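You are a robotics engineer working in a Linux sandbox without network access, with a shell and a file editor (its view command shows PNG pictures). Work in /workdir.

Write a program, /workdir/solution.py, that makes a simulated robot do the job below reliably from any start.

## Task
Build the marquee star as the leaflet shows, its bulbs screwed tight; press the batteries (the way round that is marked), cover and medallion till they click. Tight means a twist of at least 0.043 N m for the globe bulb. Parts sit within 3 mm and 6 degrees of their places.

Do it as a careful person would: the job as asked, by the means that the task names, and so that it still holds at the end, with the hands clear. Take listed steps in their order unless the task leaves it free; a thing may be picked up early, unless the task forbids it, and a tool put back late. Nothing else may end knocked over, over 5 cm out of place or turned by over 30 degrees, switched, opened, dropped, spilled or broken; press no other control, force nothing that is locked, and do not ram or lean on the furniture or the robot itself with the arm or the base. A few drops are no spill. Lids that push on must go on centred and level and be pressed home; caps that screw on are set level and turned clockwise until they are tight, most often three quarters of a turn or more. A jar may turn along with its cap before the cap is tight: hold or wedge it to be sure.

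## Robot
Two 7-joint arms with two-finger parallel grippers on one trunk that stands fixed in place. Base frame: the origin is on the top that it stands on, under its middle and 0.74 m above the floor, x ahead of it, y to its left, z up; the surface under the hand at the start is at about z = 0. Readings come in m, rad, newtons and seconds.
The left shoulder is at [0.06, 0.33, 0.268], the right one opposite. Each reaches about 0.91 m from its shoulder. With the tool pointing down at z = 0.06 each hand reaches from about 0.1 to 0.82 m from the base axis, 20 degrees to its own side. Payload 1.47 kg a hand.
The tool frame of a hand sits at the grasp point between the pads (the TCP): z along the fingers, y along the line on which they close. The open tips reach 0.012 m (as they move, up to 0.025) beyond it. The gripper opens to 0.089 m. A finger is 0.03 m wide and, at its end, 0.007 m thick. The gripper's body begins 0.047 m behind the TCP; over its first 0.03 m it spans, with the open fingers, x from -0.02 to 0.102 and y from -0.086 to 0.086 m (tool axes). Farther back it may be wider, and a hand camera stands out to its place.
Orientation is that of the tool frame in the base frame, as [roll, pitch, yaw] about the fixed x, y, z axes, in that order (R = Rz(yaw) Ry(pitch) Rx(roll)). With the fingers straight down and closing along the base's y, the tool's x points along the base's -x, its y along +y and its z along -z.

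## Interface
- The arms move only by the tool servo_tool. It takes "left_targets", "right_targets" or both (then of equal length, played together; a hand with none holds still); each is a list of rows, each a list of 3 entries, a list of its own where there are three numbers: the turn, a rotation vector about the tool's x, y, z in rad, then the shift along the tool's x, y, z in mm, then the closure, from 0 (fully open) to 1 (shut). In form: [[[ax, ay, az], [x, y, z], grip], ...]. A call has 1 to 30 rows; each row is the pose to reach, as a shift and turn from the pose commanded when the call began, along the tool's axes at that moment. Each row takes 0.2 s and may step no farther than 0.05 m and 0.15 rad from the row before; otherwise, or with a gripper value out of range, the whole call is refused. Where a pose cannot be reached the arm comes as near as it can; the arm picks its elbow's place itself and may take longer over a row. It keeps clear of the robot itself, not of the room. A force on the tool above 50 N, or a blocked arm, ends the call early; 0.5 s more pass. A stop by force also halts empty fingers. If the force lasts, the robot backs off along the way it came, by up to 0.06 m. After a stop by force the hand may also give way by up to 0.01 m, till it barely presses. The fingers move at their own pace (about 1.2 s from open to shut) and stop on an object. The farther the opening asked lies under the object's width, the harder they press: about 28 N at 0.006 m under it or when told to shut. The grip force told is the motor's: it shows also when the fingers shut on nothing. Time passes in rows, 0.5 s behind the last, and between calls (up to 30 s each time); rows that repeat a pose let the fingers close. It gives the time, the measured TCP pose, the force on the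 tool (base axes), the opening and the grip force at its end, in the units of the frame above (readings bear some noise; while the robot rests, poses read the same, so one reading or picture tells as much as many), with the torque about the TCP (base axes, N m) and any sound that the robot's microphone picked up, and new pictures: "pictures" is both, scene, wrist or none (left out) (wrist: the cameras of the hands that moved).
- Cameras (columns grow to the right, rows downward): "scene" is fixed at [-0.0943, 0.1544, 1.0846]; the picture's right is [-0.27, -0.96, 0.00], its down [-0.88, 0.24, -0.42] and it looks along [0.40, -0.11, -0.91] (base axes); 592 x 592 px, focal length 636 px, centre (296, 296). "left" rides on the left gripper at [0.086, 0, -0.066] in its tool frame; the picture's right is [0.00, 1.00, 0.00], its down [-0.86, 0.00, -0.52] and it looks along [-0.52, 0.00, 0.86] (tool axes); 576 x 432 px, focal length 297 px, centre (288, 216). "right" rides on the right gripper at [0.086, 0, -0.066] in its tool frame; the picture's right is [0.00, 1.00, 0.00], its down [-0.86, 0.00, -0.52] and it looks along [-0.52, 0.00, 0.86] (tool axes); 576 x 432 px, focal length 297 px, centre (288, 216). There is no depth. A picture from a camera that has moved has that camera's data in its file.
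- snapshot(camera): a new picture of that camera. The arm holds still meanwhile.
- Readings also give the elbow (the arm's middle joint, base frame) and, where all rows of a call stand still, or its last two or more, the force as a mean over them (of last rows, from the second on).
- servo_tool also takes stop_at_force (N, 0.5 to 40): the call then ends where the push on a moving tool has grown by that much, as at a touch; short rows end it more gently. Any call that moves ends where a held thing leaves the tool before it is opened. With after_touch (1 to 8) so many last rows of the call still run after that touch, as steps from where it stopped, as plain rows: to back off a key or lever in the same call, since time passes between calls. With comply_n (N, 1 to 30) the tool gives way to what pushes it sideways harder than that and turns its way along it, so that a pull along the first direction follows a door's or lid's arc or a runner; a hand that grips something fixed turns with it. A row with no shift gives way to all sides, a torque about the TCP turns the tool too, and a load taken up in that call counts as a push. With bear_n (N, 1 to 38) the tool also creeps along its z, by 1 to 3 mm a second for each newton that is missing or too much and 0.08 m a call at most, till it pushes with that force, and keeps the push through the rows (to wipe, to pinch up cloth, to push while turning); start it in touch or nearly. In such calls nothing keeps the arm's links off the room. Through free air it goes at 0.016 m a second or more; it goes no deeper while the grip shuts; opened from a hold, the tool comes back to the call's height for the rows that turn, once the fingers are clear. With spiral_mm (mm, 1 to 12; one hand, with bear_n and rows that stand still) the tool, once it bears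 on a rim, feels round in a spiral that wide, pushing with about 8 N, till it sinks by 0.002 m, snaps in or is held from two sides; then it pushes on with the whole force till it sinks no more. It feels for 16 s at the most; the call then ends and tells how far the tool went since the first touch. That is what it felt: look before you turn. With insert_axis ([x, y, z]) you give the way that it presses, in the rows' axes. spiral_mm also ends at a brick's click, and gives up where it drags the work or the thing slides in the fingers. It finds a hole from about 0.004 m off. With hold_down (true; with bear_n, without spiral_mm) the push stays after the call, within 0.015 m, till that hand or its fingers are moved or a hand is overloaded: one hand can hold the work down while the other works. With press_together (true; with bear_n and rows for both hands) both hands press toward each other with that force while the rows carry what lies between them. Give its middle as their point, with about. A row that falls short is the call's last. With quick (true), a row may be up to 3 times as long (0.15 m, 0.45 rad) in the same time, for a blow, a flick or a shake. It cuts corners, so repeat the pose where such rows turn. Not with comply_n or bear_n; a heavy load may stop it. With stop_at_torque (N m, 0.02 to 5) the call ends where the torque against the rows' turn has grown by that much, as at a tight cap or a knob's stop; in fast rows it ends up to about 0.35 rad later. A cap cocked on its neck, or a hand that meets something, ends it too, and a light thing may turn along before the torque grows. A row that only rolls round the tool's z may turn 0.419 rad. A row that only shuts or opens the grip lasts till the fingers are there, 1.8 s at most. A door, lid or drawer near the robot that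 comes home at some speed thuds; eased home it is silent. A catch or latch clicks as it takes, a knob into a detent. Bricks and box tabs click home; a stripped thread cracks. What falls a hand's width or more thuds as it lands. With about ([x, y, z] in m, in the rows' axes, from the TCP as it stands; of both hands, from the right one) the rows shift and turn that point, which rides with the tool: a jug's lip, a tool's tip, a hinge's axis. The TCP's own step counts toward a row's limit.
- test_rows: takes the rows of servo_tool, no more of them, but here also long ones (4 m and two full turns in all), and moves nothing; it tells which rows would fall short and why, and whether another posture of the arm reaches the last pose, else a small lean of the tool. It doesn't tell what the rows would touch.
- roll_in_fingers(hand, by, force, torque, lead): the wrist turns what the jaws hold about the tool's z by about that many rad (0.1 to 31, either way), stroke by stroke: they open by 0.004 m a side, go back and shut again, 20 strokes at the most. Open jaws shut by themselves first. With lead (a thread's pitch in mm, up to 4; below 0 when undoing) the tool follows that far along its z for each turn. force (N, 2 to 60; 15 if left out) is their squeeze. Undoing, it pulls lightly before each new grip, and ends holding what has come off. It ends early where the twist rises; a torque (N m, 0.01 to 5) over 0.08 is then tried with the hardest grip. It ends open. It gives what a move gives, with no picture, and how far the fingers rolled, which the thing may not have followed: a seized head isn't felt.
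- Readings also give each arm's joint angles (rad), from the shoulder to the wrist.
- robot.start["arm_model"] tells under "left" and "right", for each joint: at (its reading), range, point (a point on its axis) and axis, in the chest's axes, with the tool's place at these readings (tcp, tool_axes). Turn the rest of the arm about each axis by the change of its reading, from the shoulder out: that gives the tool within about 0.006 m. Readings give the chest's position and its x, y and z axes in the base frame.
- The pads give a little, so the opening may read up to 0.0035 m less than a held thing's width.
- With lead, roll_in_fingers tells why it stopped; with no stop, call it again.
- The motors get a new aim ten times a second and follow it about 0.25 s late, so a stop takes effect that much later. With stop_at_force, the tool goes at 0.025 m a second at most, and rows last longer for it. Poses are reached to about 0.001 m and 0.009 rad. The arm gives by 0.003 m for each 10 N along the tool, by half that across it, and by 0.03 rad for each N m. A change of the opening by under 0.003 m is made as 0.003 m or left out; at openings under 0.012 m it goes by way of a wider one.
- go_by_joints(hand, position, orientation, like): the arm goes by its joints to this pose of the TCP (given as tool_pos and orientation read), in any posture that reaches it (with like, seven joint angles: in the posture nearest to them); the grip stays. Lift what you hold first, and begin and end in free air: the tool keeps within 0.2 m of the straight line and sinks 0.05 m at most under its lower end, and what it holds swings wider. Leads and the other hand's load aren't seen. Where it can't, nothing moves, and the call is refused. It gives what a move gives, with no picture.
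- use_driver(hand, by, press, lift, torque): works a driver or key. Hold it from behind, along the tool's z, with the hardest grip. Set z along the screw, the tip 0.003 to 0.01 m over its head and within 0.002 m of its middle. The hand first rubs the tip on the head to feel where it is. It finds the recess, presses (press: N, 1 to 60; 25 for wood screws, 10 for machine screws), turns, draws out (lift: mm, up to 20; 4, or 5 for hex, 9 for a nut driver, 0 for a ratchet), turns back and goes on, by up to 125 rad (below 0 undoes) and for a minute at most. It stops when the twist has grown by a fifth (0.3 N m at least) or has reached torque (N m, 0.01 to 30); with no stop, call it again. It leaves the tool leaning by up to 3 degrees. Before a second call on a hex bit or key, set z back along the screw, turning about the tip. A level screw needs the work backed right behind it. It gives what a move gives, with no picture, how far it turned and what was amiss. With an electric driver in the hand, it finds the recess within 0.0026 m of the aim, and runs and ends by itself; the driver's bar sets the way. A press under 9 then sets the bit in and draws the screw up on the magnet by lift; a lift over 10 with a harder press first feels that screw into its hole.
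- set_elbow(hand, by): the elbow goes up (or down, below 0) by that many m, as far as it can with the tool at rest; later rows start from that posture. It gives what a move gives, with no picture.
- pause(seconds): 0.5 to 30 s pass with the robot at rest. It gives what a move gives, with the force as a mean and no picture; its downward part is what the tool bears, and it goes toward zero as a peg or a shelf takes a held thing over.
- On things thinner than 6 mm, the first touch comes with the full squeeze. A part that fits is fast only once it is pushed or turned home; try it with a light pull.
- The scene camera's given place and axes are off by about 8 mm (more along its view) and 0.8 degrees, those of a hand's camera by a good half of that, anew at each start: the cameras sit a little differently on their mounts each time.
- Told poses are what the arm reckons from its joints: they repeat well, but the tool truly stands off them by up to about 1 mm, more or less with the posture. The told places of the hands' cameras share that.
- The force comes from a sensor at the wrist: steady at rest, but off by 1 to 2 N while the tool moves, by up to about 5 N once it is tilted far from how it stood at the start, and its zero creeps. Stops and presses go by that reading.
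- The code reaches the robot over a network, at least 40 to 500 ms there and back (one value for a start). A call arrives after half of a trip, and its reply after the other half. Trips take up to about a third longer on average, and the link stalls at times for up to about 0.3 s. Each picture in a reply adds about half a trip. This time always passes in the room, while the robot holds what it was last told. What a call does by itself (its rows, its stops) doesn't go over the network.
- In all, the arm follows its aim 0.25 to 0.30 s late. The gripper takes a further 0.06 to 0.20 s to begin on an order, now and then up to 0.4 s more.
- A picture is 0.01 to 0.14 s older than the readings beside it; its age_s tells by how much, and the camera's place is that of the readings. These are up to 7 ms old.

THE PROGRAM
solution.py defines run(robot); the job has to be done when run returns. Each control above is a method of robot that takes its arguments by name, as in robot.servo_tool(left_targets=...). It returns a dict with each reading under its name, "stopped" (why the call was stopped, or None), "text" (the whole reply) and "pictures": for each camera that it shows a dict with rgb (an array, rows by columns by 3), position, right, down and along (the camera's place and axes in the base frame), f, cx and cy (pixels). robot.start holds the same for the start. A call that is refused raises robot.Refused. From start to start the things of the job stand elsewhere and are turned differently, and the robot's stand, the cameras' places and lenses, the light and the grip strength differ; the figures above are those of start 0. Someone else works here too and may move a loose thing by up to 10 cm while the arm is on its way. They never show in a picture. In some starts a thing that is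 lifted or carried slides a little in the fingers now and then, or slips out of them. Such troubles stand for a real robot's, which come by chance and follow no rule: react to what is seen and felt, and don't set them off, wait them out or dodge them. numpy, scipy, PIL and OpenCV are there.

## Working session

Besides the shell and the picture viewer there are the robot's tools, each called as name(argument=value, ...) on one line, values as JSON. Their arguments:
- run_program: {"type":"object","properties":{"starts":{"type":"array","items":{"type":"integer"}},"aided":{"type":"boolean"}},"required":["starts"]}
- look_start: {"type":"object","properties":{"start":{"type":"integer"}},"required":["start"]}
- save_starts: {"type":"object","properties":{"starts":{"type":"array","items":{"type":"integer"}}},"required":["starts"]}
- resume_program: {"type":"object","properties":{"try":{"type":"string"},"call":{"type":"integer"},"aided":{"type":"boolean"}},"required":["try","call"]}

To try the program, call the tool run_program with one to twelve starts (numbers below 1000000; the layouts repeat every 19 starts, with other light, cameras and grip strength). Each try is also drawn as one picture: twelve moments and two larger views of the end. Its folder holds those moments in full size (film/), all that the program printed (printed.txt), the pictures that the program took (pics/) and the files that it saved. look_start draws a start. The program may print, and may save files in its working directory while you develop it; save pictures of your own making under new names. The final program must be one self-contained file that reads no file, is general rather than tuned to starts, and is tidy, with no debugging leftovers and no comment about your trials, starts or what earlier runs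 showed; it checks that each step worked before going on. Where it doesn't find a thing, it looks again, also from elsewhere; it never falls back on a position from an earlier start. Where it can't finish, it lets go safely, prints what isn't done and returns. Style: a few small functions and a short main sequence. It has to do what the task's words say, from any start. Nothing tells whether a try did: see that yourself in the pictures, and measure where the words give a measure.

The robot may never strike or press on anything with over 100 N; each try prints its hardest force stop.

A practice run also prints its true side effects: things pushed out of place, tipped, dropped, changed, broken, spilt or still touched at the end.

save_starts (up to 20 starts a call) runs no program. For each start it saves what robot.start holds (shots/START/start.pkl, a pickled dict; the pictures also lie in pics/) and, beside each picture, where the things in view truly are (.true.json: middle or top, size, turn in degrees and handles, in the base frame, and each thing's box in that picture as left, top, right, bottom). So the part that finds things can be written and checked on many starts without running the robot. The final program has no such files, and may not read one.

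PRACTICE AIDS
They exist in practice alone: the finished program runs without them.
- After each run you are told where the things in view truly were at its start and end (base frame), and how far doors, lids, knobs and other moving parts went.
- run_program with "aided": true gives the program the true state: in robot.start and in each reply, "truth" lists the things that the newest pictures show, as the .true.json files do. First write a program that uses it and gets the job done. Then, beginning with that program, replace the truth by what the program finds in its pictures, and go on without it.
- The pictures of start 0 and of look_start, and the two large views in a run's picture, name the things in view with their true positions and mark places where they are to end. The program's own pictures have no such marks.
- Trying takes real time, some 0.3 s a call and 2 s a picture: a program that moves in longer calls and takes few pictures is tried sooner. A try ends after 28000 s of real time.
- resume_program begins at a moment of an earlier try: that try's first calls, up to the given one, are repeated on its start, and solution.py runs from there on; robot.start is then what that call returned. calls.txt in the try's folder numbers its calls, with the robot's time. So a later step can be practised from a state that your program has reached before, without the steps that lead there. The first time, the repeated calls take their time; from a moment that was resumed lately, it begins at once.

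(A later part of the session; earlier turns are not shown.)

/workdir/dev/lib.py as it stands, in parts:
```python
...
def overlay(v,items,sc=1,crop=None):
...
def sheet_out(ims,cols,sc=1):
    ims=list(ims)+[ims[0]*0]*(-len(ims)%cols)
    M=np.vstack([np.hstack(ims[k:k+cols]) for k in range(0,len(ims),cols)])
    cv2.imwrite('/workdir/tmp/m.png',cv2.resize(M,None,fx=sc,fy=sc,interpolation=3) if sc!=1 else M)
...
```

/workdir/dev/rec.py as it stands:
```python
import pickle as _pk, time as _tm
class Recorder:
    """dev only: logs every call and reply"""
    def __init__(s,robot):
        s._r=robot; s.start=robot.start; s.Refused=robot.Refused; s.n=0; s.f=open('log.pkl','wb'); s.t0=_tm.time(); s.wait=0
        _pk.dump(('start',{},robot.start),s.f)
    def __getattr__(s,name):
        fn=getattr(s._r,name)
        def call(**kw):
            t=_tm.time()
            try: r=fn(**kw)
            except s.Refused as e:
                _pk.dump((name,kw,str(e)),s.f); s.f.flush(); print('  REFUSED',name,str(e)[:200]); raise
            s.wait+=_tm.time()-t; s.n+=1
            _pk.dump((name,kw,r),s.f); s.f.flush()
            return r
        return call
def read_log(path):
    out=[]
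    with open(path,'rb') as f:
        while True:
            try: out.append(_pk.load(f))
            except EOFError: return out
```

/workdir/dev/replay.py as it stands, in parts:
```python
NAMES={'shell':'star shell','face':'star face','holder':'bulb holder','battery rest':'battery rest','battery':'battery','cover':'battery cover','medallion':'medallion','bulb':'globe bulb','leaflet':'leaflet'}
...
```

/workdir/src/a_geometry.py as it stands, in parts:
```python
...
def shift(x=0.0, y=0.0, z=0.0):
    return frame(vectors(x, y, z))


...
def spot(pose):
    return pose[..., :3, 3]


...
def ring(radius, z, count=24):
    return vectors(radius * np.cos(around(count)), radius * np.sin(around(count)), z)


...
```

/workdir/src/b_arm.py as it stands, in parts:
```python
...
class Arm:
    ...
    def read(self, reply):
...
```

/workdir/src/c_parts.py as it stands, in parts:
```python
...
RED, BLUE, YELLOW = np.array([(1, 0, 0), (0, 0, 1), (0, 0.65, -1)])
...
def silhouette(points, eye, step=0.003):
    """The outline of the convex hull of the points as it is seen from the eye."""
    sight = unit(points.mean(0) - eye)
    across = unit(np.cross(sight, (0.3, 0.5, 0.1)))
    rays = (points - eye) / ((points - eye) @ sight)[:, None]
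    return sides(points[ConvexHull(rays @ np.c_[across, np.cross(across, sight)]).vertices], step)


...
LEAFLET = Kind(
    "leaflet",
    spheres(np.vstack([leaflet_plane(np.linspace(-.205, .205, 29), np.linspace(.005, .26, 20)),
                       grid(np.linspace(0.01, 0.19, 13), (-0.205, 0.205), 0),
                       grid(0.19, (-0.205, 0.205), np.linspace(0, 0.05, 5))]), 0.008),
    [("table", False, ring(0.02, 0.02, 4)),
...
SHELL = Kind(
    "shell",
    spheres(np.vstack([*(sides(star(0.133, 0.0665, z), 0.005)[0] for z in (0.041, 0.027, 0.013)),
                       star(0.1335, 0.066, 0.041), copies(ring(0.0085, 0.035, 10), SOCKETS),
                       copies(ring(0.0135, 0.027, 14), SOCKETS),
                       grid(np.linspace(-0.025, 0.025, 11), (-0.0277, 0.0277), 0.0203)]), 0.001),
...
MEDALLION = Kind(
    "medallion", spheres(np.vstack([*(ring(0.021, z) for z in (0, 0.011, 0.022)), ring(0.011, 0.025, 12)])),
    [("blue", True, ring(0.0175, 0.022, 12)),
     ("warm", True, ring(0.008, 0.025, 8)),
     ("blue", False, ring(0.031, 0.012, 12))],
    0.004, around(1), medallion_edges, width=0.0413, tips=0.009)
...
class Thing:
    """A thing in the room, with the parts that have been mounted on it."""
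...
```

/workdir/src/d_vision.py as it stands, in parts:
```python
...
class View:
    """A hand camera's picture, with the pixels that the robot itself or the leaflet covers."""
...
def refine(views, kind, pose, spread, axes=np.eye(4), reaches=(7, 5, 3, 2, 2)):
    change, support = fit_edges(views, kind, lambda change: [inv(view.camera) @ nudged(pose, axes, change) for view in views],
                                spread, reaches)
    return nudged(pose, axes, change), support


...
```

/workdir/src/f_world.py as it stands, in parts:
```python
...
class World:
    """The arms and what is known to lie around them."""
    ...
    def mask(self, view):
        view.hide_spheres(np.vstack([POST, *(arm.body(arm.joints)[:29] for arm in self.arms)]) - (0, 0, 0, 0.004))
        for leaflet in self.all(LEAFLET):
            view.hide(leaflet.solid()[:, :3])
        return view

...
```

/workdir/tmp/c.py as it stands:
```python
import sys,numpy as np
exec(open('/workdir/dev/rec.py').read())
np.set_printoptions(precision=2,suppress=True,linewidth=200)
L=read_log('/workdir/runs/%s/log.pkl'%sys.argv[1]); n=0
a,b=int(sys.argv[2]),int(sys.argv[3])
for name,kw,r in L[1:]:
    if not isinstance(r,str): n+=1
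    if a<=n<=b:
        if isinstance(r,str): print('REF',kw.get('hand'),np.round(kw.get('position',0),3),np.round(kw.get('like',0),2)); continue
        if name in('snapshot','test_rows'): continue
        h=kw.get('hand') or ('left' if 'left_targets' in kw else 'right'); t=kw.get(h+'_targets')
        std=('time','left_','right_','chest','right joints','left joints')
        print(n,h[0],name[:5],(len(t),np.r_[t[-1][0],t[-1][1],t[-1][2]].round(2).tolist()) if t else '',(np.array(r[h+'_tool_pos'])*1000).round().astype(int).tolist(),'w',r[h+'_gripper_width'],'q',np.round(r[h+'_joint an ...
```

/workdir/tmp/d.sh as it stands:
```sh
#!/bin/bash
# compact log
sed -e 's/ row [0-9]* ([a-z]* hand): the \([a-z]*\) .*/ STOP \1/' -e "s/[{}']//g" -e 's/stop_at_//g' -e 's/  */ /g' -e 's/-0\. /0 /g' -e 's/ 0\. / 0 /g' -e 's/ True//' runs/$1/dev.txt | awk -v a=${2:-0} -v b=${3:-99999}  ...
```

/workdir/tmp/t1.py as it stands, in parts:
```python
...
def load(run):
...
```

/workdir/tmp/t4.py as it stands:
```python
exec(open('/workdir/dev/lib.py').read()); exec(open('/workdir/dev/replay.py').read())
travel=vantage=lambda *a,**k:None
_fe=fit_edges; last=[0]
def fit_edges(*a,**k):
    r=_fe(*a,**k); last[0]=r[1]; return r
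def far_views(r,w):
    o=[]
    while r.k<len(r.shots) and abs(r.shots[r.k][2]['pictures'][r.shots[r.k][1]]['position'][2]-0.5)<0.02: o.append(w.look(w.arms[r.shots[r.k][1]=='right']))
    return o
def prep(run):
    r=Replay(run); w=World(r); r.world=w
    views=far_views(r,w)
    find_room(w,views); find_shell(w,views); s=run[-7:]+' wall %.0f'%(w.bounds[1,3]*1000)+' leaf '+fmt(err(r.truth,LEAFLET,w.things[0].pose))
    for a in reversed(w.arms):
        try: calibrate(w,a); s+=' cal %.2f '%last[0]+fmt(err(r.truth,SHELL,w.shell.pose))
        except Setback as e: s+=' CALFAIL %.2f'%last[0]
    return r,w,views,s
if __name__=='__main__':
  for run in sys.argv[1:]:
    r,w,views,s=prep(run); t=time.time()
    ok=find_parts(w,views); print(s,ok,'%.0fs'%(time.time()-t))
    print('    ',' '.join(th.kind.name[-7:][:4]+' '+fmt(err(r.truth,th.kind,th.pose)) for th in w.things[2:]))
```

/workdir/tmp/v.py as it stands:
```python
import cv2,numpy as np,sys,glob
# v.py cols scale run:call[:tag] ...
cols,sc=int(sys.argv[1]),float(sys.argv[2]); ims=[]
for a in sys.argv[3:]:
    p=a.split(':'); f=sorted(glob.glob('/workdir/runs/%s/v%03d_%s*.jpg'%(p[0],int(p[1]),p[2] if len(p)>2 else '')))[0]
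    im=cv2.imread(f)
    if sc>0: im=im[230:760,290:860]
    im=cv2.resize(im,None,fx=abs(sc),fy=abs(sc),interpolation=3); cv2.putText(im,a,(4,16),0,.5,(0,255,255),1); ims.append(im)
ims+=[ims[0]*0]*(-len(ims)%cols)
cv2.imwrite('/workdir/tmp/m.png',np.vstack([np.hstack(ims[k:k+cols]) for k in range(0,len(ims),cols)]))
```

run_program(starts=[2,8,9,10], aided=true)

```text
start 2: the program ran to its end; ended at 2231 s after 1401 calls; force stops 0; side effects: none; picture: runs/014_start2/film.png
truly, at the start (base frame, m): star shell middle [0.292, 0.251, 0.021], turned 9.0 degrees; star face middle [0.233, 0.551, 0.01], turned -164.0 degrees; battery middle [0.178, 0.024, 0.011], turned -81.0 degrees; battery middle [0.223, 0.031, 0.011], turned 99.0 degrees; battery cover middle [0.204, -0.095, 0.008], turned -33.0 degrees; globe bulb middle [0.211, -0.189, 0.016], turned -31.0 degrees; globe bulb middle [0.027, 0.133, 0.016], turned 129.0 degrees; globe bulb middle [0.322, -0.278, 0.016], turned 3.0 degrees; globe bulb middle [0.445, -0.11, 0.016], turned -74.0 degrees; globe bulb middle [0.083, -0.183, 0.016], turned 95.0 degrees; medallion middle [0.098, -0.11, 0.013], turned 156.0 degrees; bulb holder middle [0.332, -0.055, 0.01], turned -90.0 degrees; leaflet middle [0.588, 0.318, 0.133], turned -88.0 degrees; battery rest middle [0.201, 0.028, 0.004], turned -81.0 degrees
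truly, at the end (base frame, m): star shell middle [0.299, 0.259, 0.021], turned -2.0 degrees; star face middle [0.287, 0.25, 0.038], turned 70.0 degrees; globe bulb middle [0.339, 0.186, 0.051], turned -47.0 degrees; globe bulb middle [0.231, 0.271, 0.051], turned -128.0 degrees; globe bulb middle [0.302, 0.318, 0.051], turned -64.0 degrees; globe bulb middle [0.254, 0.189, 0.051], turned -99.0 degrees; globe bulb middle [0.368, 0.265, 0.051], turned 9.0 degrees; medallion middle [0.301, 0.247, 0.053], turned -121.0 degrees; battery rest middle [0.2, 0.028, 0.004], turned -81.0 degrees; leaflet middle [0.588, 0.318, 0.133], turned -88.0 degrees; bulb holder middle [0.331, -0.055, 0.01], turned -90.0 degrees
Setback: can't get a grip on the bulb
Setback: can't get a grip on the bulb
  REFUSED go_by_joints it found no way there; nothing moved
  REFUSED go_by_joints it found no way there; nothing moved
  REFUSED go_by_joints it found no way there; nothing moved
  REFUSED go_by_joints it found no way there; nothing moved
  REFUSED go_by_joints it found no way there; nothing moved
  REFUSED go_by_joints it found no way there; nothing moved
  REFUSED go_by_joints it found no way there; nothing moved
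  REFUSED go_by_joints it found no way there; nothing moved
  REFUSED go_by_joints it found no way there; nothing moved
  REFUSED go_by_joints it found no way there; nothing moved
  REFUSED go_by_joints it found no way there; nothing moved
  REFUSED go_by_joints it found no way there; nothing moved
  REFUSED go_by_joints it found no way there; nothing moved
Setback: can't get a grip on the medallion
Setback: the medallion did not click
Setback: can't get a grip on the medallion
Not done: medallion

start 8: the program ran to its end; ended at 1302 s after 772 calls; force stops 0; side effects: none; picture: runs/014_start8/film.png
truly, at the start (base frame, m): star shell middle [0.353, 0.176, 0.021], turned -89.0 degrees; star face middle [0.314, 0.512, 0.01], turned -4.0 degrees; battery middle [0.169, -0.04, 0.011], turned -125.0 degrees; battery middle [0.207, -0.066, 0.011], turned 55.0 degrees; battery cover middle [0.124, -0.181, 0.008], turned -92.0 degrees; globe bulb middle [0.563, -0.082, 0.016], turned 118.0 degrees; globe bulb middle [0.445, 0.003, 0.017], turned 77.0 degrees; globe bulb middle [0.45, -0.136, 0.016], turned -92.0 degrees; globe bulb middle [0.315, -0.301, 0.016], turned -45.0 degrees; medallion middle [0.107, 0.16, 0.013], turned -151.0 degrees; bulb holder middle [0.369, -0.103, 0.01], turned -93.0 degrees; leaflet middle [0.641, 0.181, 0.133], turned -85.0 degrees; battery rest middle [0.188, -0.053, 0.004], turned -125.0 degrees
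truly, at the end (base frame, m): star shell middle [0.363, 0.179, 0.021], turned -102.0 degrees; star face middle [0.363, 0.179, 0.038], turned -102.0 degrees; globe bulb middle [0.358, 0.11, 0.051], turned 42.0 degrees; globe bulb middle [0.302, 0.235, 0.051], turned 42.0 degrees; globe bulb middle [0.386, 0.244, 0.051], turned -61.0 degrees; globe bulb middle [0.421, 0.167, 0.051], turned -28.0 degrees; globe bulb middle [0.285, 0.152, 0.051], turned -81.0 degrees; medallion middle [0.351, 0.181, 0.044], turned -174.0 degrees; leaflet middle [0.641, 0.181, 0.133], turned -85.0 degrees; bulb holder middle [0.368, -0.104, 0.01], turned -93.0 degrees; battery rest middle [0.188, -0.053, 0.004], turned -125.0 degrees
Not done: nothing

start 9: the program ran to its end; ended at 1300 s after 813 calls; force stops 0; side effects: none; picture: runs/014_start9/film.png
truly, at the start (base frame, m): star shell middle [0.34, 0.068, 0.021], turned -86.0 degrees; star face middle [0.333, 0.393, 0.01], turned -84.0 degrees; battery middle [0.23, -0.173, 0.011], turned -98.0 degrees; battery middle [0.276, -0.18, 0.011], turned 82.0 degrees; battery cover middle [0.515, -0.226, 0.008], turned -106.0 degrees; globe bulb middle [0.352, -0.139, 0.036], turned -90.0 degrees; globe bulb middle [0.303, -0.275, 0.022], turned -162.0 degrees; globe bulb middle [0.452, -0.109, 0.016], turned 70.0 degrees; medallion middle [0.456, -0.356, 0.013], turned -37.0 degrees; leaflet middle [0.63, 0.055, 0.133], turned -89.0 degrees; bulb holder middle [0.382, -0.205, 0.01], turned -90.0 degrees; battery rest middle [0.253, -0.177, 0.004], turned -98.0 degrees
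truly, at the end (base frame, m): star shell middle [0.346, 0.071, 0.021], turned -98.0 degrees; star face middle [0.345, 0.072, 0.038], turned -98.0 degrees; globe bulb middle [0.269, 0.04, 0.051], turned -129.0 degrees; globe bulb middle [0.404, 0.063, 0.051], turned -151.0 degrees; globe bulb middle [0.282, 0.124, 0.051], turned -171.0 degrees; globe bulb middle [0.345, 0.002, 0.051], turned 113.0 degrees; globe bulb middle [0.128, 0.131, 0.016], turned 91.0 degrees; medallion middle [0.456, -0.356, 0.013], turned -37.0 degrees; battery rest middle [0.254, -0.177, 0.004], turned -99.0 degrees
Setback: can't get a grip on the bulb
Setback: the right hand did not get there: None
Setback: the right hand did not get there: None
Not done: bulb, medallion

start 10: the program ran to its end; ended at 1478 s after 1054 calls; force stops 0; side effects: none; picture: runs/014_start10/film.png
truly, at the start (base frame, m): star shell middle [0.314, 0.177, 0.021], turned -90.0 degrees; star face middle [0.388, 0.489, 0.01], turned 97.0 degrees; battery middle [0.218, -0.045, 0.011], turned -92.0 degrees; battery middle [0.264, -0.047, 0.011], turned 88.0 degrees; battery cover middle [0.247, -0.24, 0.008], turned 117.0 degrees; globe bulb middle [0.305, -0.022, 0.023], turned 95.0 degrees; globe bulb middle [0.091, -0.098, 0.016], turned -108.0 degrees; globe bulb middle [0.11, 0.046, 0.016], turned -167.0 degrees; globe bulb middle [0.502, -0.17, 0.016], turned -63.0 degrees; globe bulb middle [0.373, -0.219, 0.016], turned -171.0 degrees; medallion middle [0.236, -0.127, 0.013], turned -173.0 degrees; bulb holder middle [0.382, -0.105, 0.01], turned -90.0 degrees; leaflet middle [0.634, 0.233, 0.133], turned -88.0 degrees; battery rest middle [0.241, -0.046, 0.004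], turned -92.0 degrees
truly, at the end (base frame, m): star shell middle [0.316, 0.169, 0.021], turned -106.0 degrees; star face middle [0.293, 0.168, 0.038], turned 110.0 degrees; globe bulb middle [0.259, 0.229, 0.051], turned -64.0 degrees; globe bulb middle [0.373, 0.153, 0.051], turned 140.0 degrees; globe bulb middle [0.306, 0.1, 0.051], turned 158.0 degrees; globe bulb middle [0.236, 0.147, 0.051], turned -137.0 degrees; medallion middle [0.236, -0.127, 0.013], turned -173.0 degrees; battery rest middle [0.238, -0.047, 0.004], turned -92.0 degrees; bulb holder middle [0.382, -0.104, 0.01], turned -90.0 degrees
Setback: can't get a grip on the medallion
Setback: can't get a grip on the medallion
Setback: can't get a grip on the medallion
Not done: medallion
```

```bash
cd /workdir; n=$(grep "== fit_medallion" runs/014_start8/dev.txt | head -1 | awk '{print $1}'); bash tmp/d.sh 014_start8 $((n-45)) | cut -c1-150; grep -h "lower:" runs/014_start8/dev.txt | head -5;  grep -h "END" runs/014*/dev.txt
```

```text
691 1150 r bear_n: 3, torque: 0.1 z 80.9 w 39.6 F -0.2 -0.6 2.9 Tz -0.02 q7 2.61 
696 1161 r bear_n: 3, torque: 0.1 z 80.1 w 39.6 F 1.7 2.3 1.8 Tz -0.03 q7 2.49 
697 1162 r bear_n: 3, torque: 0.1 z 79.9 w 39.6 F 0.5 1.1 3.7 Tz -0.03 q7 2.75 
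702 1172 r bear_n: 3, torque: 0.1 z 79.5 w 39.6 F -0.1 -0.3 3.0 Tz -0.02 q7 2.63 
707 1183 r bear_n: 3, torque: 0.1 z 79.0 w 39.6 F -0.9 -0.4 2.8 Tz -0.03 q7 2.51 
708 1184 r bear_n: 3, torque: 0.1 z 78.9 w 39.6 F -0.8 -0.7 2.7 Tz -0.02 q7 2.76 
713 1195 r bear_n: 3, torque: 0.1 z 77.8 w 39.6 F -0.7 -1.4 2.6 Tz -0.02 q7 2.65 
718 1203 r bear_n: 3, torque: 0.1 z 77.7 w 39.6 F -0.6 -0.6 2.3 Tz -0.05 q7 0.72 
731 1215 r bear_n: 3 z 76.8 w 39.6 F 0.9 1.9 3.2 Tz 0.05 q7 2.39 
731 1215 MOUNTED bulb
733 1218 == fit_medallion
733 1218 choose medallion [108.9 158.2 0 ] (right, tilt 14) 0.7s
737 1222 see medallion sup 0.54 [107.4 162. 0 0. 0 0 ] moved 4.1 err 2/-0/0
737 1222 choose medallion [107.4 162. 0 ] (right, tilt 14) 0.6s
740 1227 see medallion sup 0.26 [107. 162.2 0 0. 0 0. ] moved 0.5 err 2/-0/0
741 1229 gripped w 42.0
749 1241 hold medallion sup 0.67 change [ 0.4 0.2 2.1 0.1 2.3 -1.1] err 3/-2/0
749 1241 see shell sup 0.70 [352. 182.2 0 0. 0 -11.5] moved 1.1 err 2/0/0
752 1250 hold medallion sup 0.73 change [-0.1 0.1 1.4 1.2 3.5 6.6] err 5/-4/0
752 1250 see shell sup 0.57 [352.5 181.9 0 0. 0 -11.6] moved 0.6 err 2/0/0
756 1263 hold medallion sup 0.62 change [ 0 -0.6 1.3 -0.1 0.1 1.6] err 5/-4/0
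756 1263 see shell sup 0.81 [352. 182.5 0 0. 0 -12. ] moved 0.8 err 2/0/0
759 1272 hold medallion sup 0.66 change [0 0.1 -0.3 0 -0.3 -0.5] err 4/-4/0
759 1272 see shell sup 0.59 [351.9 182.4 0 0. 0 -11.6] moved 0.3 err 2/-0/0
761 1282 r force: 3 z 80.2 w 42.0 F -0.4 -1.7 -0.9 Tz -0.06 q7 2.05 STOP force
761 1282 lower: over seat 3.9 off [-0.3 0.1 3.9 0.1 -0.1 0.2] aim-pose [ 0 0.1 0.1 0.2 -0.1 0.3]
766 1289 r force: 3 z 91.0 w 0.0 F -0.1 -0.1 0.5 Tz -0.03 q7 2.43 STOP force
767 1292 r bear_n: 10 z 90.7 w 0.0 F -2.3 -2.8 10.9 Tz -0.04 q7 2.42 
768 1294 r bear_n: 18 z 90.5 w 0.0 F -2.6 -4.8 17.9 Tz 0.04 q7 2.42 
769 1297 r bear_n: 28 z 80.1 w 0.0 F -6.7 -8.1 28.7 Tz -0.03 q7 2.43 heard: snap
769 1297 MOUNTED medallion
770 1298 == clear_hands
772 1302 END real 2071 cpu 200
 78  126   lower: over seat 1.3 off [ 0.1  0.1  1.3  0.4 -0.2 -0.1] aim-pose [-0.1 -0.6 -0.2  0.2  0.  -0. ]
105  166   lower: over seat 1.6 off [ 0.  -0.5  1.6 -0.1  0.1 -0.1] aim-pose [-0.1  0.2 -0.  -0.1  0.  -0.1]
138  214   lower: over seat 10.7 off [ 0.1  0.2 10.7  0.2 -0.1  0. ] aim-pose [ 0.8  0.1  0.4  0.1 -0.1 -0.1]
148  230   lower: over seat 2.2 off [-0.   0.1  2.2 -0.1  0.  -0.1] aim-pose [-0.1  0.1 -0.2 -0.2  0.1 -0.1]
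175  272   lower: over seat -0.2 off [ 0.7 -0.8 -0.2 -0.1  0.1 -0. ] aim-pose [ 0.1 -0.6  0.4 -0.  -0.2 -0.2]
1054 1478 END real 2872 cpu 251
1388 2231 END real 3318 cpu 396
772 1302 END real 2071 cpu 200
813 1300 END real 1987 cpu 184
```

```bash
cd /workdir && for s in 2 9 10; do echo "--- $s"; grep -h "SETBACK\|REFUSED\|NO TRAVEL\|SHORT" runs/014_start$s/dev.txt | cut -c1-190 | head -22; done
```

```text
--- 2
596  967 SETBACK in shift_one : can't get a grip on the bulb
820 1342 SETBACK in shift_one : can't get a grip on the bulb
877 1435 REFUSED go_by_joints right load False room 30 23 self 4 11 q [ 1.5  0.1  0.   2.4  0.5  0.7 -1.9] -> [ 0.9  0.4  0.8  2.  -0.2  1.1  0.6]
877 1435 REFUSED go_by_joints right load False room 30 23 self 4 11 q [ 1.5  0.1  0.   2.4  0.5  0.7 -1.9] -> [ 0.9  0.4  0.8  2.  -0.2  1.1  0.6]
877 1435 REFUSED go_by_joints right load False room 30 23 self 4 11 q [ 1.5  0.1  0.   2.4  0.5  0.7 -1.9] -> [ 0.9  0.4  0.8  2.  -0.2  1.1  0.6]
877 1435 REFUSED go_by_joints right load False room 30 23 self 4 11 q [ 1.5  0.1  0.   2.4  0.5  0.7 -1.9] -> [ 0.9  0.4  0.8  2.  -0.2  1.1  0.6]
878 1435 SHORT right hand would fall short: row 25, 26, 27, 28, 29, 30 (row 25: the arm would meet the other arm; short by 0.002 m and 0.052 rad; no clear posture reaches the 
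878 1435 REFUSED go_by_joints right load False room 30 23 self 4 11 q [ 1.5  0.1  0.   2.4  0.5  0.7 -1.9] -> [ 0.9  0.4  0.8  2.  -0.2  1.1  0.6]
879 1435 SHORT right hand would fall short: row 25, 26, 27, 28, 29, 30 (row 25: the arm would meet the other arm; short by 0.002 m and 0.052 rad; no clear posture reaches the 
879 1435 REFUSED go_by_joints right load False room 30 23 self 4 11 q [ 1.5  0.1  0.   2.4  0.5  0.7 -1.9] -> [ 0.9  0.4  0.8  2.  -0.2  1.1  0.6]
880 1435 SHORT right hand would fall short: row 25, 26, 27, 28, 29, 30 (row 25: the arm would meet the other arm; short by 0.002 m and 0.052 rad; no clear posture reaches the 
880 1435 NO TRAVEL right [ 22.2 109.5  32.5 180.   14.3  64.7] 1
887 1458 REFUSED go_by_joints right load False room 30 30 self 1 6 q [ 0.8  0.3  0.7  2.1 -0.1  1.   0.8] -> [ 0.9  0.4  0.8  2.  -0.3  1.1  0.3]
890 1468 REFUSED go_by_joints right load False room 30 30 self 1 2 q [0.9 0.  0.8 2.3 0.  1.1 0.3] -> [ 0.9  0.4  0.8  2.  -0.3  1.1  0.3]
890 1468 REFUSED go_by_joints right load False room 30 30 self 1 2 q [0.9 0.  0.8 2.3 0.  1.1 0.3] -> [ 0.9  0.4  0.8  2.  -0.3  1.1  0.3]
890 1468 REFUSED go_by_joints right load False room 30 30 self 1 2 q [0.9 0.  0.8 2.3 0.  1.1 0.3] -> [ 0.9  0.4  0.8  2.  -0.3  1.1  0.3]
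891 1468 SHORT right hand would fall short: row 22, 23, 24, 25, 26, 27, 28, 29, 30 (row 22: the arm would meet the other arm; short by 0.005 m and 0.017 rad; no clear posture 
891 1468 REFUSED go_by_joints right load False room 30 30 self 1 2 q [0.9 0.  0.8 2.3 0.  1.1 0.3] -> [ 0.9  0.4  0.8  2.  -0.3  1.1  0.3]
892 1468 SHORT right hand would fall short: row 22, 23, 24, 25, 26, 27, 28, 29, 30 (row 22: the arm would meet the other arm; short by 0.005 m and 0.017 rad; no clear posture 
892 1468 REFUSED go_by_joints right load False room 30 30 self 1 2 q [0.9 0.  0.8 2.3 0.  1.1 0.3] -> [ 0.9  0.4  0.8  2.  -0.3  1.1  0.3]
893 1468 SHORT right hand would fall short: row 22, 23, 24, 25, 26, 27, 28, 29, 30 (row 22: the arm would meet the other arm; short by 0.005 m and 0.017 rad; no clear posture 
893 1468 NO TRAVEL right [ 20.8 109.5  33.3 180.   14.3  86.7] 2
--- 9
640 1013 SETBACK in shift_one : can't get a grip on the bulb
725 1147 SETBACK in close_on : the right hand did not get there: None
812 1296 SETBACK in close_on : the right hand did not get there: None
--- 10
839 1252 SETBACK in fit_medallion : can't get a grip on the medallion
946 1367 SETBACK in fit_medallion : can't get a grip on the medallion
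1053 1476 SETBACK in fit_medallion : can't get a grip on the medallion
```

```bash
cd /workdir && python - <<'E'
import numpy as np,glob
exec(open('/workdir/dev/rec.py').read())
for run in sorted(glob.glob('runs/014_start*')):
    L=read_log(run+'/log.pkl'); seq=[]
    for name,kw,r in L[1:]:
        if isinstance(r,str): continue
        if kw.get('bear_n')==3:
            h='left' if 'left_targets' in kw else 'right'
            seq.append(('|' if 'stop_at_torque' in kw else '')+'%d'%round(100*r[h+'_wrist_torque'][2])+('S' if r['stopped'] else '')); z=r[h+'_tool_pos'][2]
        elif name=='snapshot' and seq: print(run[-2:],' '.join(seq),'z %.1f'%(z*1000)); seq=[]
print(r['text'])
E
grep -h calibrated runs/014*/dev.txt; python tmp/c.py 014_start8 767 768 | cut -c1-400
```

```text
10 |-1 |1 |0 |1 |-1 |-1 |1 |-1 |0 -2 0 0 0 0 0 0 0 0 0 0 0 1 3 6 6 25 z 72.7
10 |1 |1 |1 |1 |-1 |1 |0 |-2 |0 1 1 0 1 0 -1 1 1 0 0 1 1 4 3 27 z 74.6
10 |1 |1 |1 |0 |1 |0 |-2 |0 |0 |-2 -1 0 0 0 -1 0 0 0 0 0 -1 1 5 6 30 z 75.5
10 |1 |1 |0 |0 |1 |0 |0 |0 |-1 |0 -1 0 0 0 0 0 0 1 0 0 3 5 6 31 z 78.2
10 |0 |1 |0 |-2 |0 |1 |1 |1 |1 |-1 |0 0 0 0 1 1 0 0 0 1 1 -1 1 1 3 5 8 z 77.2
t2 |-2 |0 |-1 |0 |0 |0 |0 |-1 |-1 -1 0 0 0 0 0 1 -1 0 0 0 3 6 7 31 z 74.1
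t2 |3 |2 |1 |3 |2 |3 |1 |2 |1 |1 |3 3 3 3 3 2 3 3 3 4 2 4 5 8 9 23 z 73.2
t2 |2 |3 |2 |3 |1 |3 |4 |3 |2 |4 3 3 3 2 1 3 2 2 1 4 5 8 10 18 z 75.4
t2 |5 |4 |5 |2 |3 |3 |3 |2 |4 3 3 3 4 3 4 3 4 4 4 3 4 7 9 11 z 72.7
t2 |2 |3 |2 |2 |2 |3 |2 |2 |3 |3 |3 |2 |2 |3 |2 |2 |4 |3 |3 |3 |3 |3 |3 |3 |4 |3 |4 |3 |3 |3 4 3 3 3 4 3 3 2 4 4 4 7 10 z 74.4
t8 |0 |0 |0 |0 |0 |0 |-3 |0 |0 |1 0 0 0 0 0 0 0 -1 0 -1 -1 0 0 5 7 30 z 75.3
t8 |0 |0 |-1 |0 |0 |0 |1 |0 |0 |-1 -1 -1 0 0 0 0 0 -1 -2 -1 0 1 3 5 7 25 z 75.9
t8 |-1 |-1 |-1 |-1 |-1 |0 |-1 |-1 |-1 |-3 |-1 -1 0 0 0 0 -1 0 -1 -1 0 2 4 7 z 76.7
t8 |1 |-2 |0 |0 |0 |-1 |0 |-1 |-3 |-2 |-1 |-1 -1 -2 -2 -3 -2 -2 -2 -2 -2 -1 -1 1 2 6 28 z 74.0
t8 |-2 |-2 |-3 |-3 |-2 |-3 |-2 |-2 |-5 -3 -4 -3 -3 -3 -3 -3 -2 -2 -2 1 2 5 z 76.8
t9 |-1 |-3 |-1 |-1 |-3 |0 |-2 |0 |-2 -1 -1 -3 -4 -2 -1 -2 -1 -1 -1 3 3 4 27 z 73.8
t9 |-2 |-2 |-1 |-1 |-3 |-1 |-3 |-1 |-1 -1 -2 -1 -2 -1 -3 -1 -1 -1 -1 1 3 6 26 z 75.6
t9 |0 |0 |-1 |0 |-1 |0 |0 |-2 -3 -1 -1 -1 -1 -2 -1 0 -1 -1 0 2 3 7 z 74.2
t9 |-2 |0 |-1 |-1 |-1 |-1 |0 |-2 |-2 |-3 -1 -2 0 -1 -1 -1 -1 -1 0 0 2 5 5 30 z 73.1
time: 1300.1
left_tool_pos: [0.5106, 0.1129, 0.822]
left_orientation: [-2.012, 0.215, -2.119]
left_wrist_force: [-0.3, 0.2, -0.9]
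left_wrist_torque: [-0.09, -0.16, -0.02]
left_gripper_width: 0.0472
left_grip_force: 0.0
left_joint angles: [0.374, 0.005, 0.079, 0.789, -0.003, 1.208, -1.806]
left_elbow: [0.1092, 0.3061, 0.561]
right_tool_pos: [0.1222, 0.1271, 0.17]
right_orientation: [3.126, 0.0, -0.511]
right_wrist_force: [-0.5, 0.8, 0.0]
right_wrist_torque: [-0.12, -0.07, 0.0]
right_gripper_width: 0.0536
right_grip_force: 0.1
right_joint angles: [1.398, 0.051, 0.035, 2.152, 0.005, 0.955, 1.943]
right_elbow: [0.0701, -0.2639, 0.5581]
right joints allow a turn about the tool's z of: [1.047, -2.443]
chest position: [0.0, 0.0, 0.2681]
chest axes: [[1.0, 0.0, 0.0], [0.0, 1.0, 0.0], [0.0, 0.0, 1.0]]
 43   45 calibrated right 1.00 [301.2 175.8   0.    0.    0.   -0.3]
 61   69 calibrated left 1.00 [300.1 177.3   0.    0.    0.   -0.4]
 42   48 calibrated right 1.00 [294.1 238.7   0.    0.    0.   98.9]
 60   72 calibrated left 1.00 [293.6 238.8   0.    0.    0.   98.8]
 40   45 calibrated right 0.94 [341.2 176.4   0.    0.    0.    1.6]
 58   70 calibrated left 0.99 [341.  176.    0.    0.    0.    1.9]
 43   54 calibrated right 1.00 [327.8  68.4   0.    0.    0.    4.4]
 61   78 calibrated left 1.00 [327.9  67.    0.    0.    0.    3.7]
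767 r servo (10, [-0.0, -0.0, -0.0, 0.0, 0.0, 0.0, 1.0]) [353, 184, 91] w 0.0 q [1.17, 0.56, -0.14, 1.69, 0.1, 0.9, 2.42]
768 r servo (10, [-0.0, -0.0, -0.0, 0.0, 0.0, 0.0, 1.0]) [353, 185, 90] w 0.0 q [1.17, 0.56, -0.14, 1.69, 0.1, 0.89, 2.42]
```

```bash
cd /workdir && bash tmp/d.sh 014_start10 745 800 | cut -c1-130 | head -24;  bash tmp/d.sh 014_start9 545 590 | cut -c1-130 | head -24; bash tmp/d.sh 014_start9 700 726 | cut -c1-130
```

```text
745 1175 r bear_n: 3, torque: 0.1 z 77.8 w 39.7 F -0.3 -0.8 2.1 Tz 0.01 q7 2.54 
746 1176 r bear_n: 3, torque: 0.1 z 77.7 w 39.7 F -0.2 -0.8 2.2 Tz -0.01 q7 2.80 
751 1184 r bear_n: 3, torque: 0.1 z 77.5 w 39.0 F -0.7 -2.4 3.0 Tz 0.0 q7 0.75 
766 1197 r bear_n: 3 z 76.8 w 39.0 F 0.8 0.6 2.4 Tz 0.05 q7 2.68 
771 1203 r bear_n: 3 z 77.2 w 39.0 F -0.6 -2.2 3.2 Tz 0.08 q7 0.25 
771 1203 MOUNTED bulb
773 1206 == fit_medallion
773 1206 choose medallion [ 235.1 -127.2 0 ] (left, tilt 0) 0.7s
782 1218 see medallion False sup 0.35 [ 235.1 -127.2 0 0. 0 0 ] moved 0.0 err 1/-0/0
785 1219 see medallion sup 0.61 [ 235.6 -126.1 0 0. 0 0 ] moved 1.2 err 1/-0/0
785 1219 choose medallion [ 235.6 -126.1 0 ] (left, tilt 0) 0.6s
788 1221 see medallion False sup 0.46 [ 235.6 -126.1 0 0. 0 0 ] moved 0.0 err 1/-0/0
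791 1222 see medallion sup 0.59 [ 235.4 -125.9 0 0. 0 0 ] moved 0.2 err 1/-0/0
791 1222 choose medallion [ 235.4 -125.9 0 ] (left, tilt 0) 0.8s
794 1225 see medallion False sup 0.41 [ 235.4 -125.9 0 0. 0 0 ] moved 0.0 err 1/-0/0
797 1226 see medallion sup 0.67 [ 235.5 -125.9 0 0. 0 0 ] moved 0.1 err 1/-0/0
797 1226 choose medallion [ 235.5 -125.9 0 ] (left, tilt 0) 0.7s
800 1228 see medallion False sup 0.46 [ 235.5 -125.9 0 0. 0 0 ] moved 0.0 err 1/-0/0
547 870 r bear_n: 3, torque: 0.1 z 80.1 w 39.6 F 0.5 0.0 2.8 Tz 0.0 q7 2.55 
548 871 r bear_n: 3, torque: 0.1 z 79.9 w 39.6 F 0.3 0.0 2.4 Tz -0.01 q7 2.81 
553 881 r bear_n: 3, torque: 0.1 z 78.6 w 39.6 F -2.4 -0.5 3.0 Tz -0.01 q7 2.68 
558 892 r bear_n: 3, torque: 0.1 z 78.3 w 39.6 F -0.9 1.3 3.9 Tz -0.01 q7 2.56 
559 893 r bear_n: 3, torque: 0.1 z 78.2 w 39.6 F 2.0 1.1 4.1 Tz -0.01 q7 2.82 
564 904 r bear_n: 3, torque: 0.1 z 76.0 w 39.6 F 0.0 2.2 3.5 Tz 0.0 q7 2.56 
565 905 r bear_n: 3, torque: 0.1 z 75.9 w 39.6 F 0.6 3.5 2.0 Tz -0.02 q7 2.82 
570 916 r bear_n: 3, torque: 0.1 z 75.2 w 39.6 F -0.6 -0.5 2.7 Tz -0.02 q7 2.69 
575 925 r bear_n: 3, torque: 0.1 z 75.4 w 39.6 F -0.8 3.3 1.5 Tz -0.03 q7 1.64 
701 1112 r force: 4 z 35.7 w 52.0 F -0.2 1.1 0.9 Tz -0.01 q7 0.28 STOP force
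702 1114 NO GRIP w 51.6
703 1114 see bulb sup 0.85 [ 458.9 -117.8 19.2 180. 68.8 -55.7] moved 0.5 err 1/-0/-127/2
703 1114 choose bulb [ 458.9 -117.8 19.2] (right, tilt 0) 0.5s
705 1118 r force: 4 z 36.1 w 51.6 F 0.1 0.6 0.5 Tz -0.01 q7 0.28 STOP force
706 1120 NO GRIP w 51.6
707 1120 see bulb sup 0.89 [ 459. -117.9 19.3 180. 68.7 -56.2] moved 0.3 err 2/-0/-127/2
707 1120 choose bulb [ 459. -117.9 19.3] (right, tilt 0) 0.4s
709 1124 r force: 4 z 35.8 w 52.0 F -0.1 0.8 0.6 Tz -0.01 q7 0.29 STOP force
710 1125 NO GRIP w 51.6
711 1125 see bulb sup 0.89 [ 458.9 -118. 19.6 180. 69.1 -55.7] moved 0.5 err 2/0/-127/2
711 1125 choose bulb [ 458.9 -118. 19.6] (right, tilt 0) 0.6s
713 1130 r force: 4 z 36.2 w 51.6 F 0.0 0.8 1.0 Tz -0.01 q7 0.28 STOP force
714 1131 NO GRIP w 51.6
715 1131 see bulb sup 0.85 [ 458.9 -117.8 19.3 180. 68.8 -56.1] moved 0.4 err 2/-0/-127/2
715 1131 choose bulb [ 458.9 -117.8 19.3] (right, tilt 0) 0.6s
717 1136 r force: 4 z 35.9 w 52.0 F -0.1 0.9 0.6 Tz -0.01 q7 0.29 STOP force
718 1137 NO GRIP w 51.6
719 1137 see bulb sup 0.85 [ 458.9 -118.1 19.4 180. 67.3 -56.6] moved 0.9 err 2/-0/-128/0
719 1137 choose bulb [ 458.9 -118.1 19.4] (right, tilt 0) 0.6s
722 1142 see bulb sup 0.87 [ 459.7 -117.2 19.2 180. 67.4 -54. ] moved 1.8 err 1/-1/-123/0
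725 1147 SETBACK in close_on : the right hand did not get there: None
725 1147 == clear_hands
726 1151 == survey
```

```bash
cd /workdir && python tmp/v.py 4 0.68 014_start10:782 014_start10:785 014_start8:737 014_start8:740 014_start8:749:held 014_start8:752:held 014_start8:759:held 014_start8:759:shell; python tmp/c.py 014_start9 720 725 | cut -c1-330; bash tmp/d.sh 014_start2 520 596 | cut -c1-110 | head -24
```

```text
720 r servo (1, [0.0, -0.0, 0.01, -0.1, 0.24, 24.91, 0.4]) [459, -118, 79] w 0.0516 q [0.44, 0.18, 0.05, 2.3, -0.01, 0.67, 0.29]
721 r servo (10, [0.0, 0.0, 0.0, -0.0, 0.0, 45.0, 0.4]) [460, -118, 36] w 0.052 q [0.44, 0.28, 0.05, 2.31, -0.02, 0.55, 0.3]
723 r servo (1, [-0.0, -0.0, -0.0, 0.0, 0.0, 0.0, 1.0]) [461, -116, 38] w 0.0428 q [0.43, 0.28, 0.05, 2.31, -0.01, 0.55, 0.29]
724 r servo (1, [0.0, 0.0, -0.0, 0.0, -0.0, 0.0, 0.4]) [461, -116, 38] w 0.0536 q [0.43, 0.28, 0.05, 2.31, -0.01, 0.55, 0.29]
725 r servo (3, [-0.01, 0.0, -0.0, -2.33, 0.77, -65.74, 0.4]) [457, -119, 99] w 0.0536 q [0.44, 0.13, 0.05, 2.29, -0.02, 0.72, 0.3]
524 867 see bulb sup 0.98 [ 29.4 124.7 18.7 180. 68.3 -72.6] moved 0.3 err 1/-1/158/1
524 867 == inspect
527 871 see bulb sup 0.95 [ 313.1 -282. 19.2 -180. 77.3 -155.4] moved 4.1 err 0/1/-158/10
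527 871 choose bulb [ 29.4 124.7 18.7] None 0.7s
527 871 choose bulb [ 313.1 -282. 19.2] None 1.5s
527 871 == shift_one
527 871 choose bulb [ 29.4 124.7 18.7] (right, tilt 14) 0.7s
533 880 see bulb sup 0.98 [ 29.3 124.3 18.9 -180. 68.5 -72.4] moved 0.5 err 1/-1/159/2
533 880 choose bulb [ 29.3 124.3 18.9] (right, tilt 14) 0.7s
536 884 see bulb sup 0.96 [ 29.5 124.5 18.7 180. 67.1 -72.5] moved 0.8 err 0/-1/158/0
539 890 NO GRIP w 54.0
540 890 see bulb sup 0.98 [ 29.6 123.2 18.6 -180. 68.5 -71. ] moved 1.7 err 1/-1/158/1
540 890 choose bulb [ 29.6 123.2 18.6] (right, tilt 14) 0.7s
543 894 see bulb sup 0.96 [ 29.6 123.4 18.9 180. 68.9 -70.2] moved 0.6 err 1/-1/159/2
546 899 NO GRIP w 54.0
547 899 see bulb sup 0.98 [ 29.4 122.5 18.6 180. 68.3 -68.6] moved 1.3 err 0/-1/158/1
547 899 choose bulb [ 29.4 122.5 18.6] (right, tilt 14) 0.6s
550 904 see bulb sup 0.94 [ 29.5 122.4 18.7 180. 68.8 -67.8] moved 0.6 err 0/-1/159/2
553 910 NO GRIP w 54.0
554 910 see bulb sup 0.98 [ 28.9 121.7 18.7 -180. 68.2 -66.2] moved 1.3 err 0/-1/158/1
554 910 choose bulb [ 28.9 121.7 18.7] (right, tilt 14) 0.6s
557 914 see bulb sup 0.99 [ 29. 121.7 18.9 -180. 67.2 -66.2] moved 0.6 err 0/-1/159/0
560 919 NO GRIP w 53.7
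561 919 see bulb sup 0.99 [ 29.5 121.1 18.6 180. 68.3 -64.3] moved 1.4 err 1/-1/159/1
```

View /workdir/tmp/m.png

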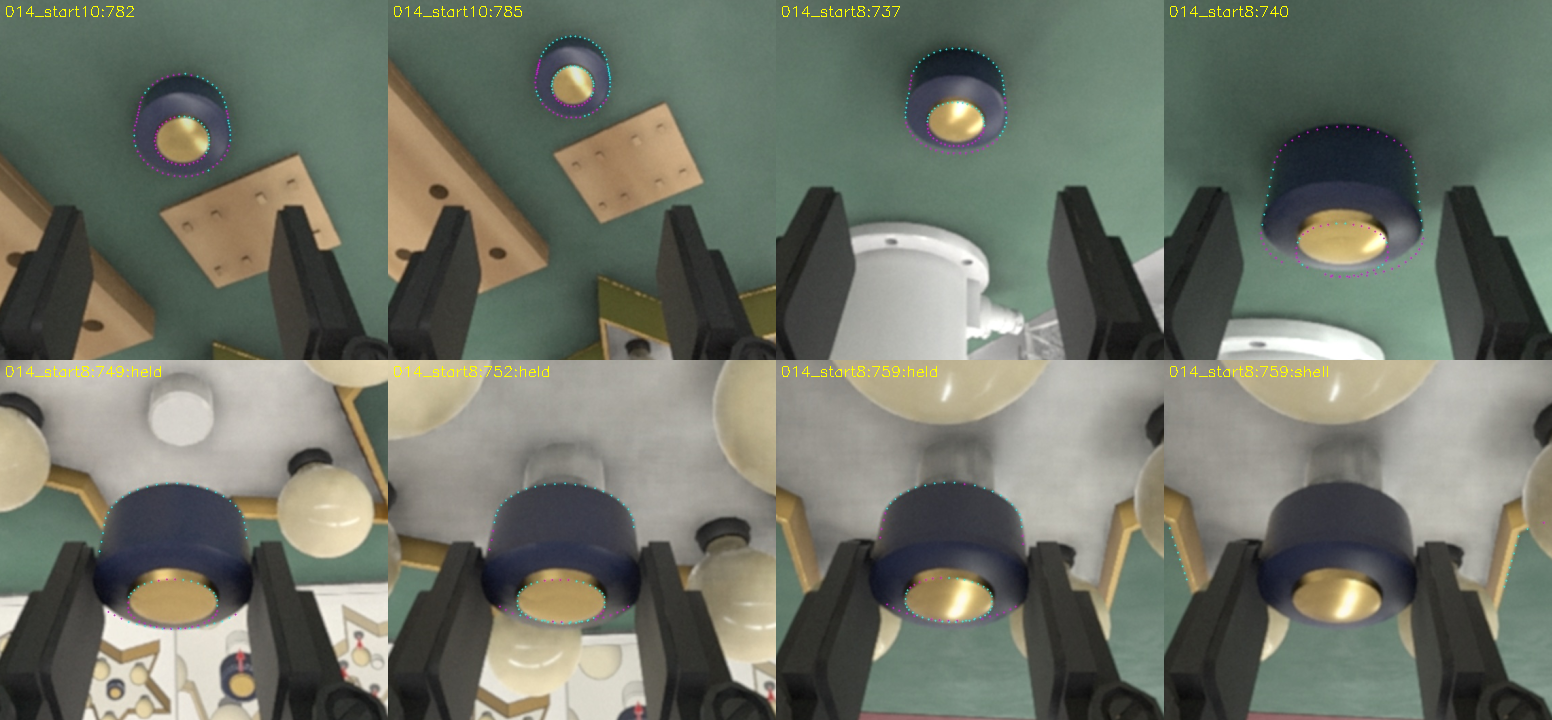

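```bash
cd /workdir && export OMP_NUM_THREADS=1 OPENBLAS_NUM_THREADS=1 && cat > tmp/pv.py <<'E'
# helper: calibrated views at given calls
exec(open('/workdir/tmp/t4.py').read().split("if __name__")[0])
import os
class Run:
    def __init__(s,run):
        s.run='/workdir/runs/'+run; s.L=read_log(s.run+'/log.pkl'); s.shots={}; s.states={}; n=0; state=s.L[0][2]
        for name,kw,r in s.L[1:]:
            if isinstance(r,str): continue
            n+=1
            if 'left_tool_pos' in r: state=r
            s.states[n]=state
            if name=='snapshot': s.shots[n]=(state,kw['camera'],r)
        f=s.run+'/cal.pkl'
        if not os.path.exists(f):
            r,w,views,_=prep(s.run); pickle.dump(([a.mount for a in w.arms],w.table,w.bounds,w.covered,w.things[0].pose,w.shell.pose),open(f,'wb'))
        mounts,table,bounds,covered,leaf,shell=pickle.load(open(f,'rb'))
        class R: start=s.L[0][2]
        s.w=w=World(R); w.table,w.bounds,w.covered=table,bounds,covered; w.shell=Thing(SHELL,shell); w.things=[Thing(LEAFLET,leaf),w.shell]
        for a,m in zip(w.arms,mounts): a.mount=m; a.doubt=0.001
    def view(s,n):
        state,cam,r=s.shots[n]
        for a in s.w.arms: a.read(state); a.aim=a.pose
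        a=s.w.arms[cam=='right']; v=s.w.mask(View(r['pictures'][cam],a)); v.truth=r.get('truth',[]); return v
def true_of(v,name): return [t for t in v.truth if t['name']==NAMES[name]]
E
cat > tmp/t16.py <<'E'
exec(open('/workdir/tmp/pv.py').read())
from scipy.optimize import minimize
S=[]
for run,calls in (('014_start10',(782,785,788,794)),('014_start8',(737,740))):
    R=Run(run)
    for n in calls:
        v=R.view(n); S.append((v,shift(*true_of(v,'medallion')[0]['centre'][:2],0)))
R=Run('014_start2')
for n in R.shots:
    if glob.glob(R.run+'/v%03d_medallion.jpg'%n) and len(S)<14:
        v=R.view(n); t=true_of(v,'medallion')
        if t and t[0]['centre'][2]<0.015: S.append((v,shift(*t[0]['centre'][:2],0))); 
print(len(S)); pickle.dump(None,open('/dev/null','wb'))
def model(p):
    R0,h1,r2,h2,rg,hg=p
    def edges(eye):
        body=np.vstack([ring(R0,0,48),ring(R0,h1,48),ring(r2,h2,36)])
        return [(*silhouette(body,eye,0.002),None),(*silhouette(np.vstack([ring(rg,0.025,36),ring(rg,hg,36)]),eye,0.002),RED)]
    return replace(MEDALLION,edges=edges)
def score(p):
    k=model(p); return [refine([v],k,T,(0.003,0.003,0.0007,0.003,0.003,0),reaches=(8,5,3,2,2)) for v,T in S]
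p=np.array([21,17,15,21.5,11.5,21.5])/1000
best=np.mean([f[1] for f in score(p)]); print(best)
for it in range(3):
    for i,d in enumerate((.3,1,2,.7,.3,.7)):
        for sgn in (1,-1):
            while True:
                q=p.copy(); q[i]+=sgn*d/1000/(1+it/2); s=np.mean([f[1] for f in score(q)])
                if s>best+0.002: best,p=s,q
                else: break
    print(np.round(p*1000,2).tolist(),best)
F=score(p); print([(round(f[1],2),np.round((spot(f[0])-spot(T))*1000,1).tolist()) for f,(v,T) in zip(F,S)])
sheet_out([overlay(v,[(model(p),f[0])],3,330) for f,(v,T) in zip(F,S)][2:10],4)
E
python tmp/t16.py
```

```text
14
0.5232184482184483
[21.3, 17.0, 13.0, 21.5, 10.9, 21.5] 0.616660125588697
[21.3, 18.33, 13.0, 21.5, 10.9, 21.5] 0.6610512129380054
[21.15, 18.33, 13.0, 21.5, 10.75, 21.5] 0.6846361185983828
[(np.float64(0.57), [-0.3, 0.5, -0.6]), (np.float64(0.82), [-0.4, 0.7, -0.2]), (np.float64(0.64), [-0.5, 1.1, -0.7]), (np.float64(0.59), [0.0, 0.9, -0.5]), (np.float64(0.76), [-0.1, 2.4, -0.4]), (np.float64(0.56), [-0.0, 2.5, -0.9]), (np.float64(0.72), [-0.9, 0.3, -0.1]), (np.float64(0.86), [-1.1, 0.4, -0.2]), (np.float64(0.76), [-1.1, 0.3, -0.1]), (np.float64(0.58), [-0.6, 0.3, 0.2]), (np.float64(0.78), [-1.1, 0.5, -0.1]), (np.float64(0.59), [-0.9, 0.4, 0.0]), (np.float64(0.75), [-1.0, 0.4, -0.3]), (np.float64(0.59), [-0.9, 0.6, -0.1])]
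```

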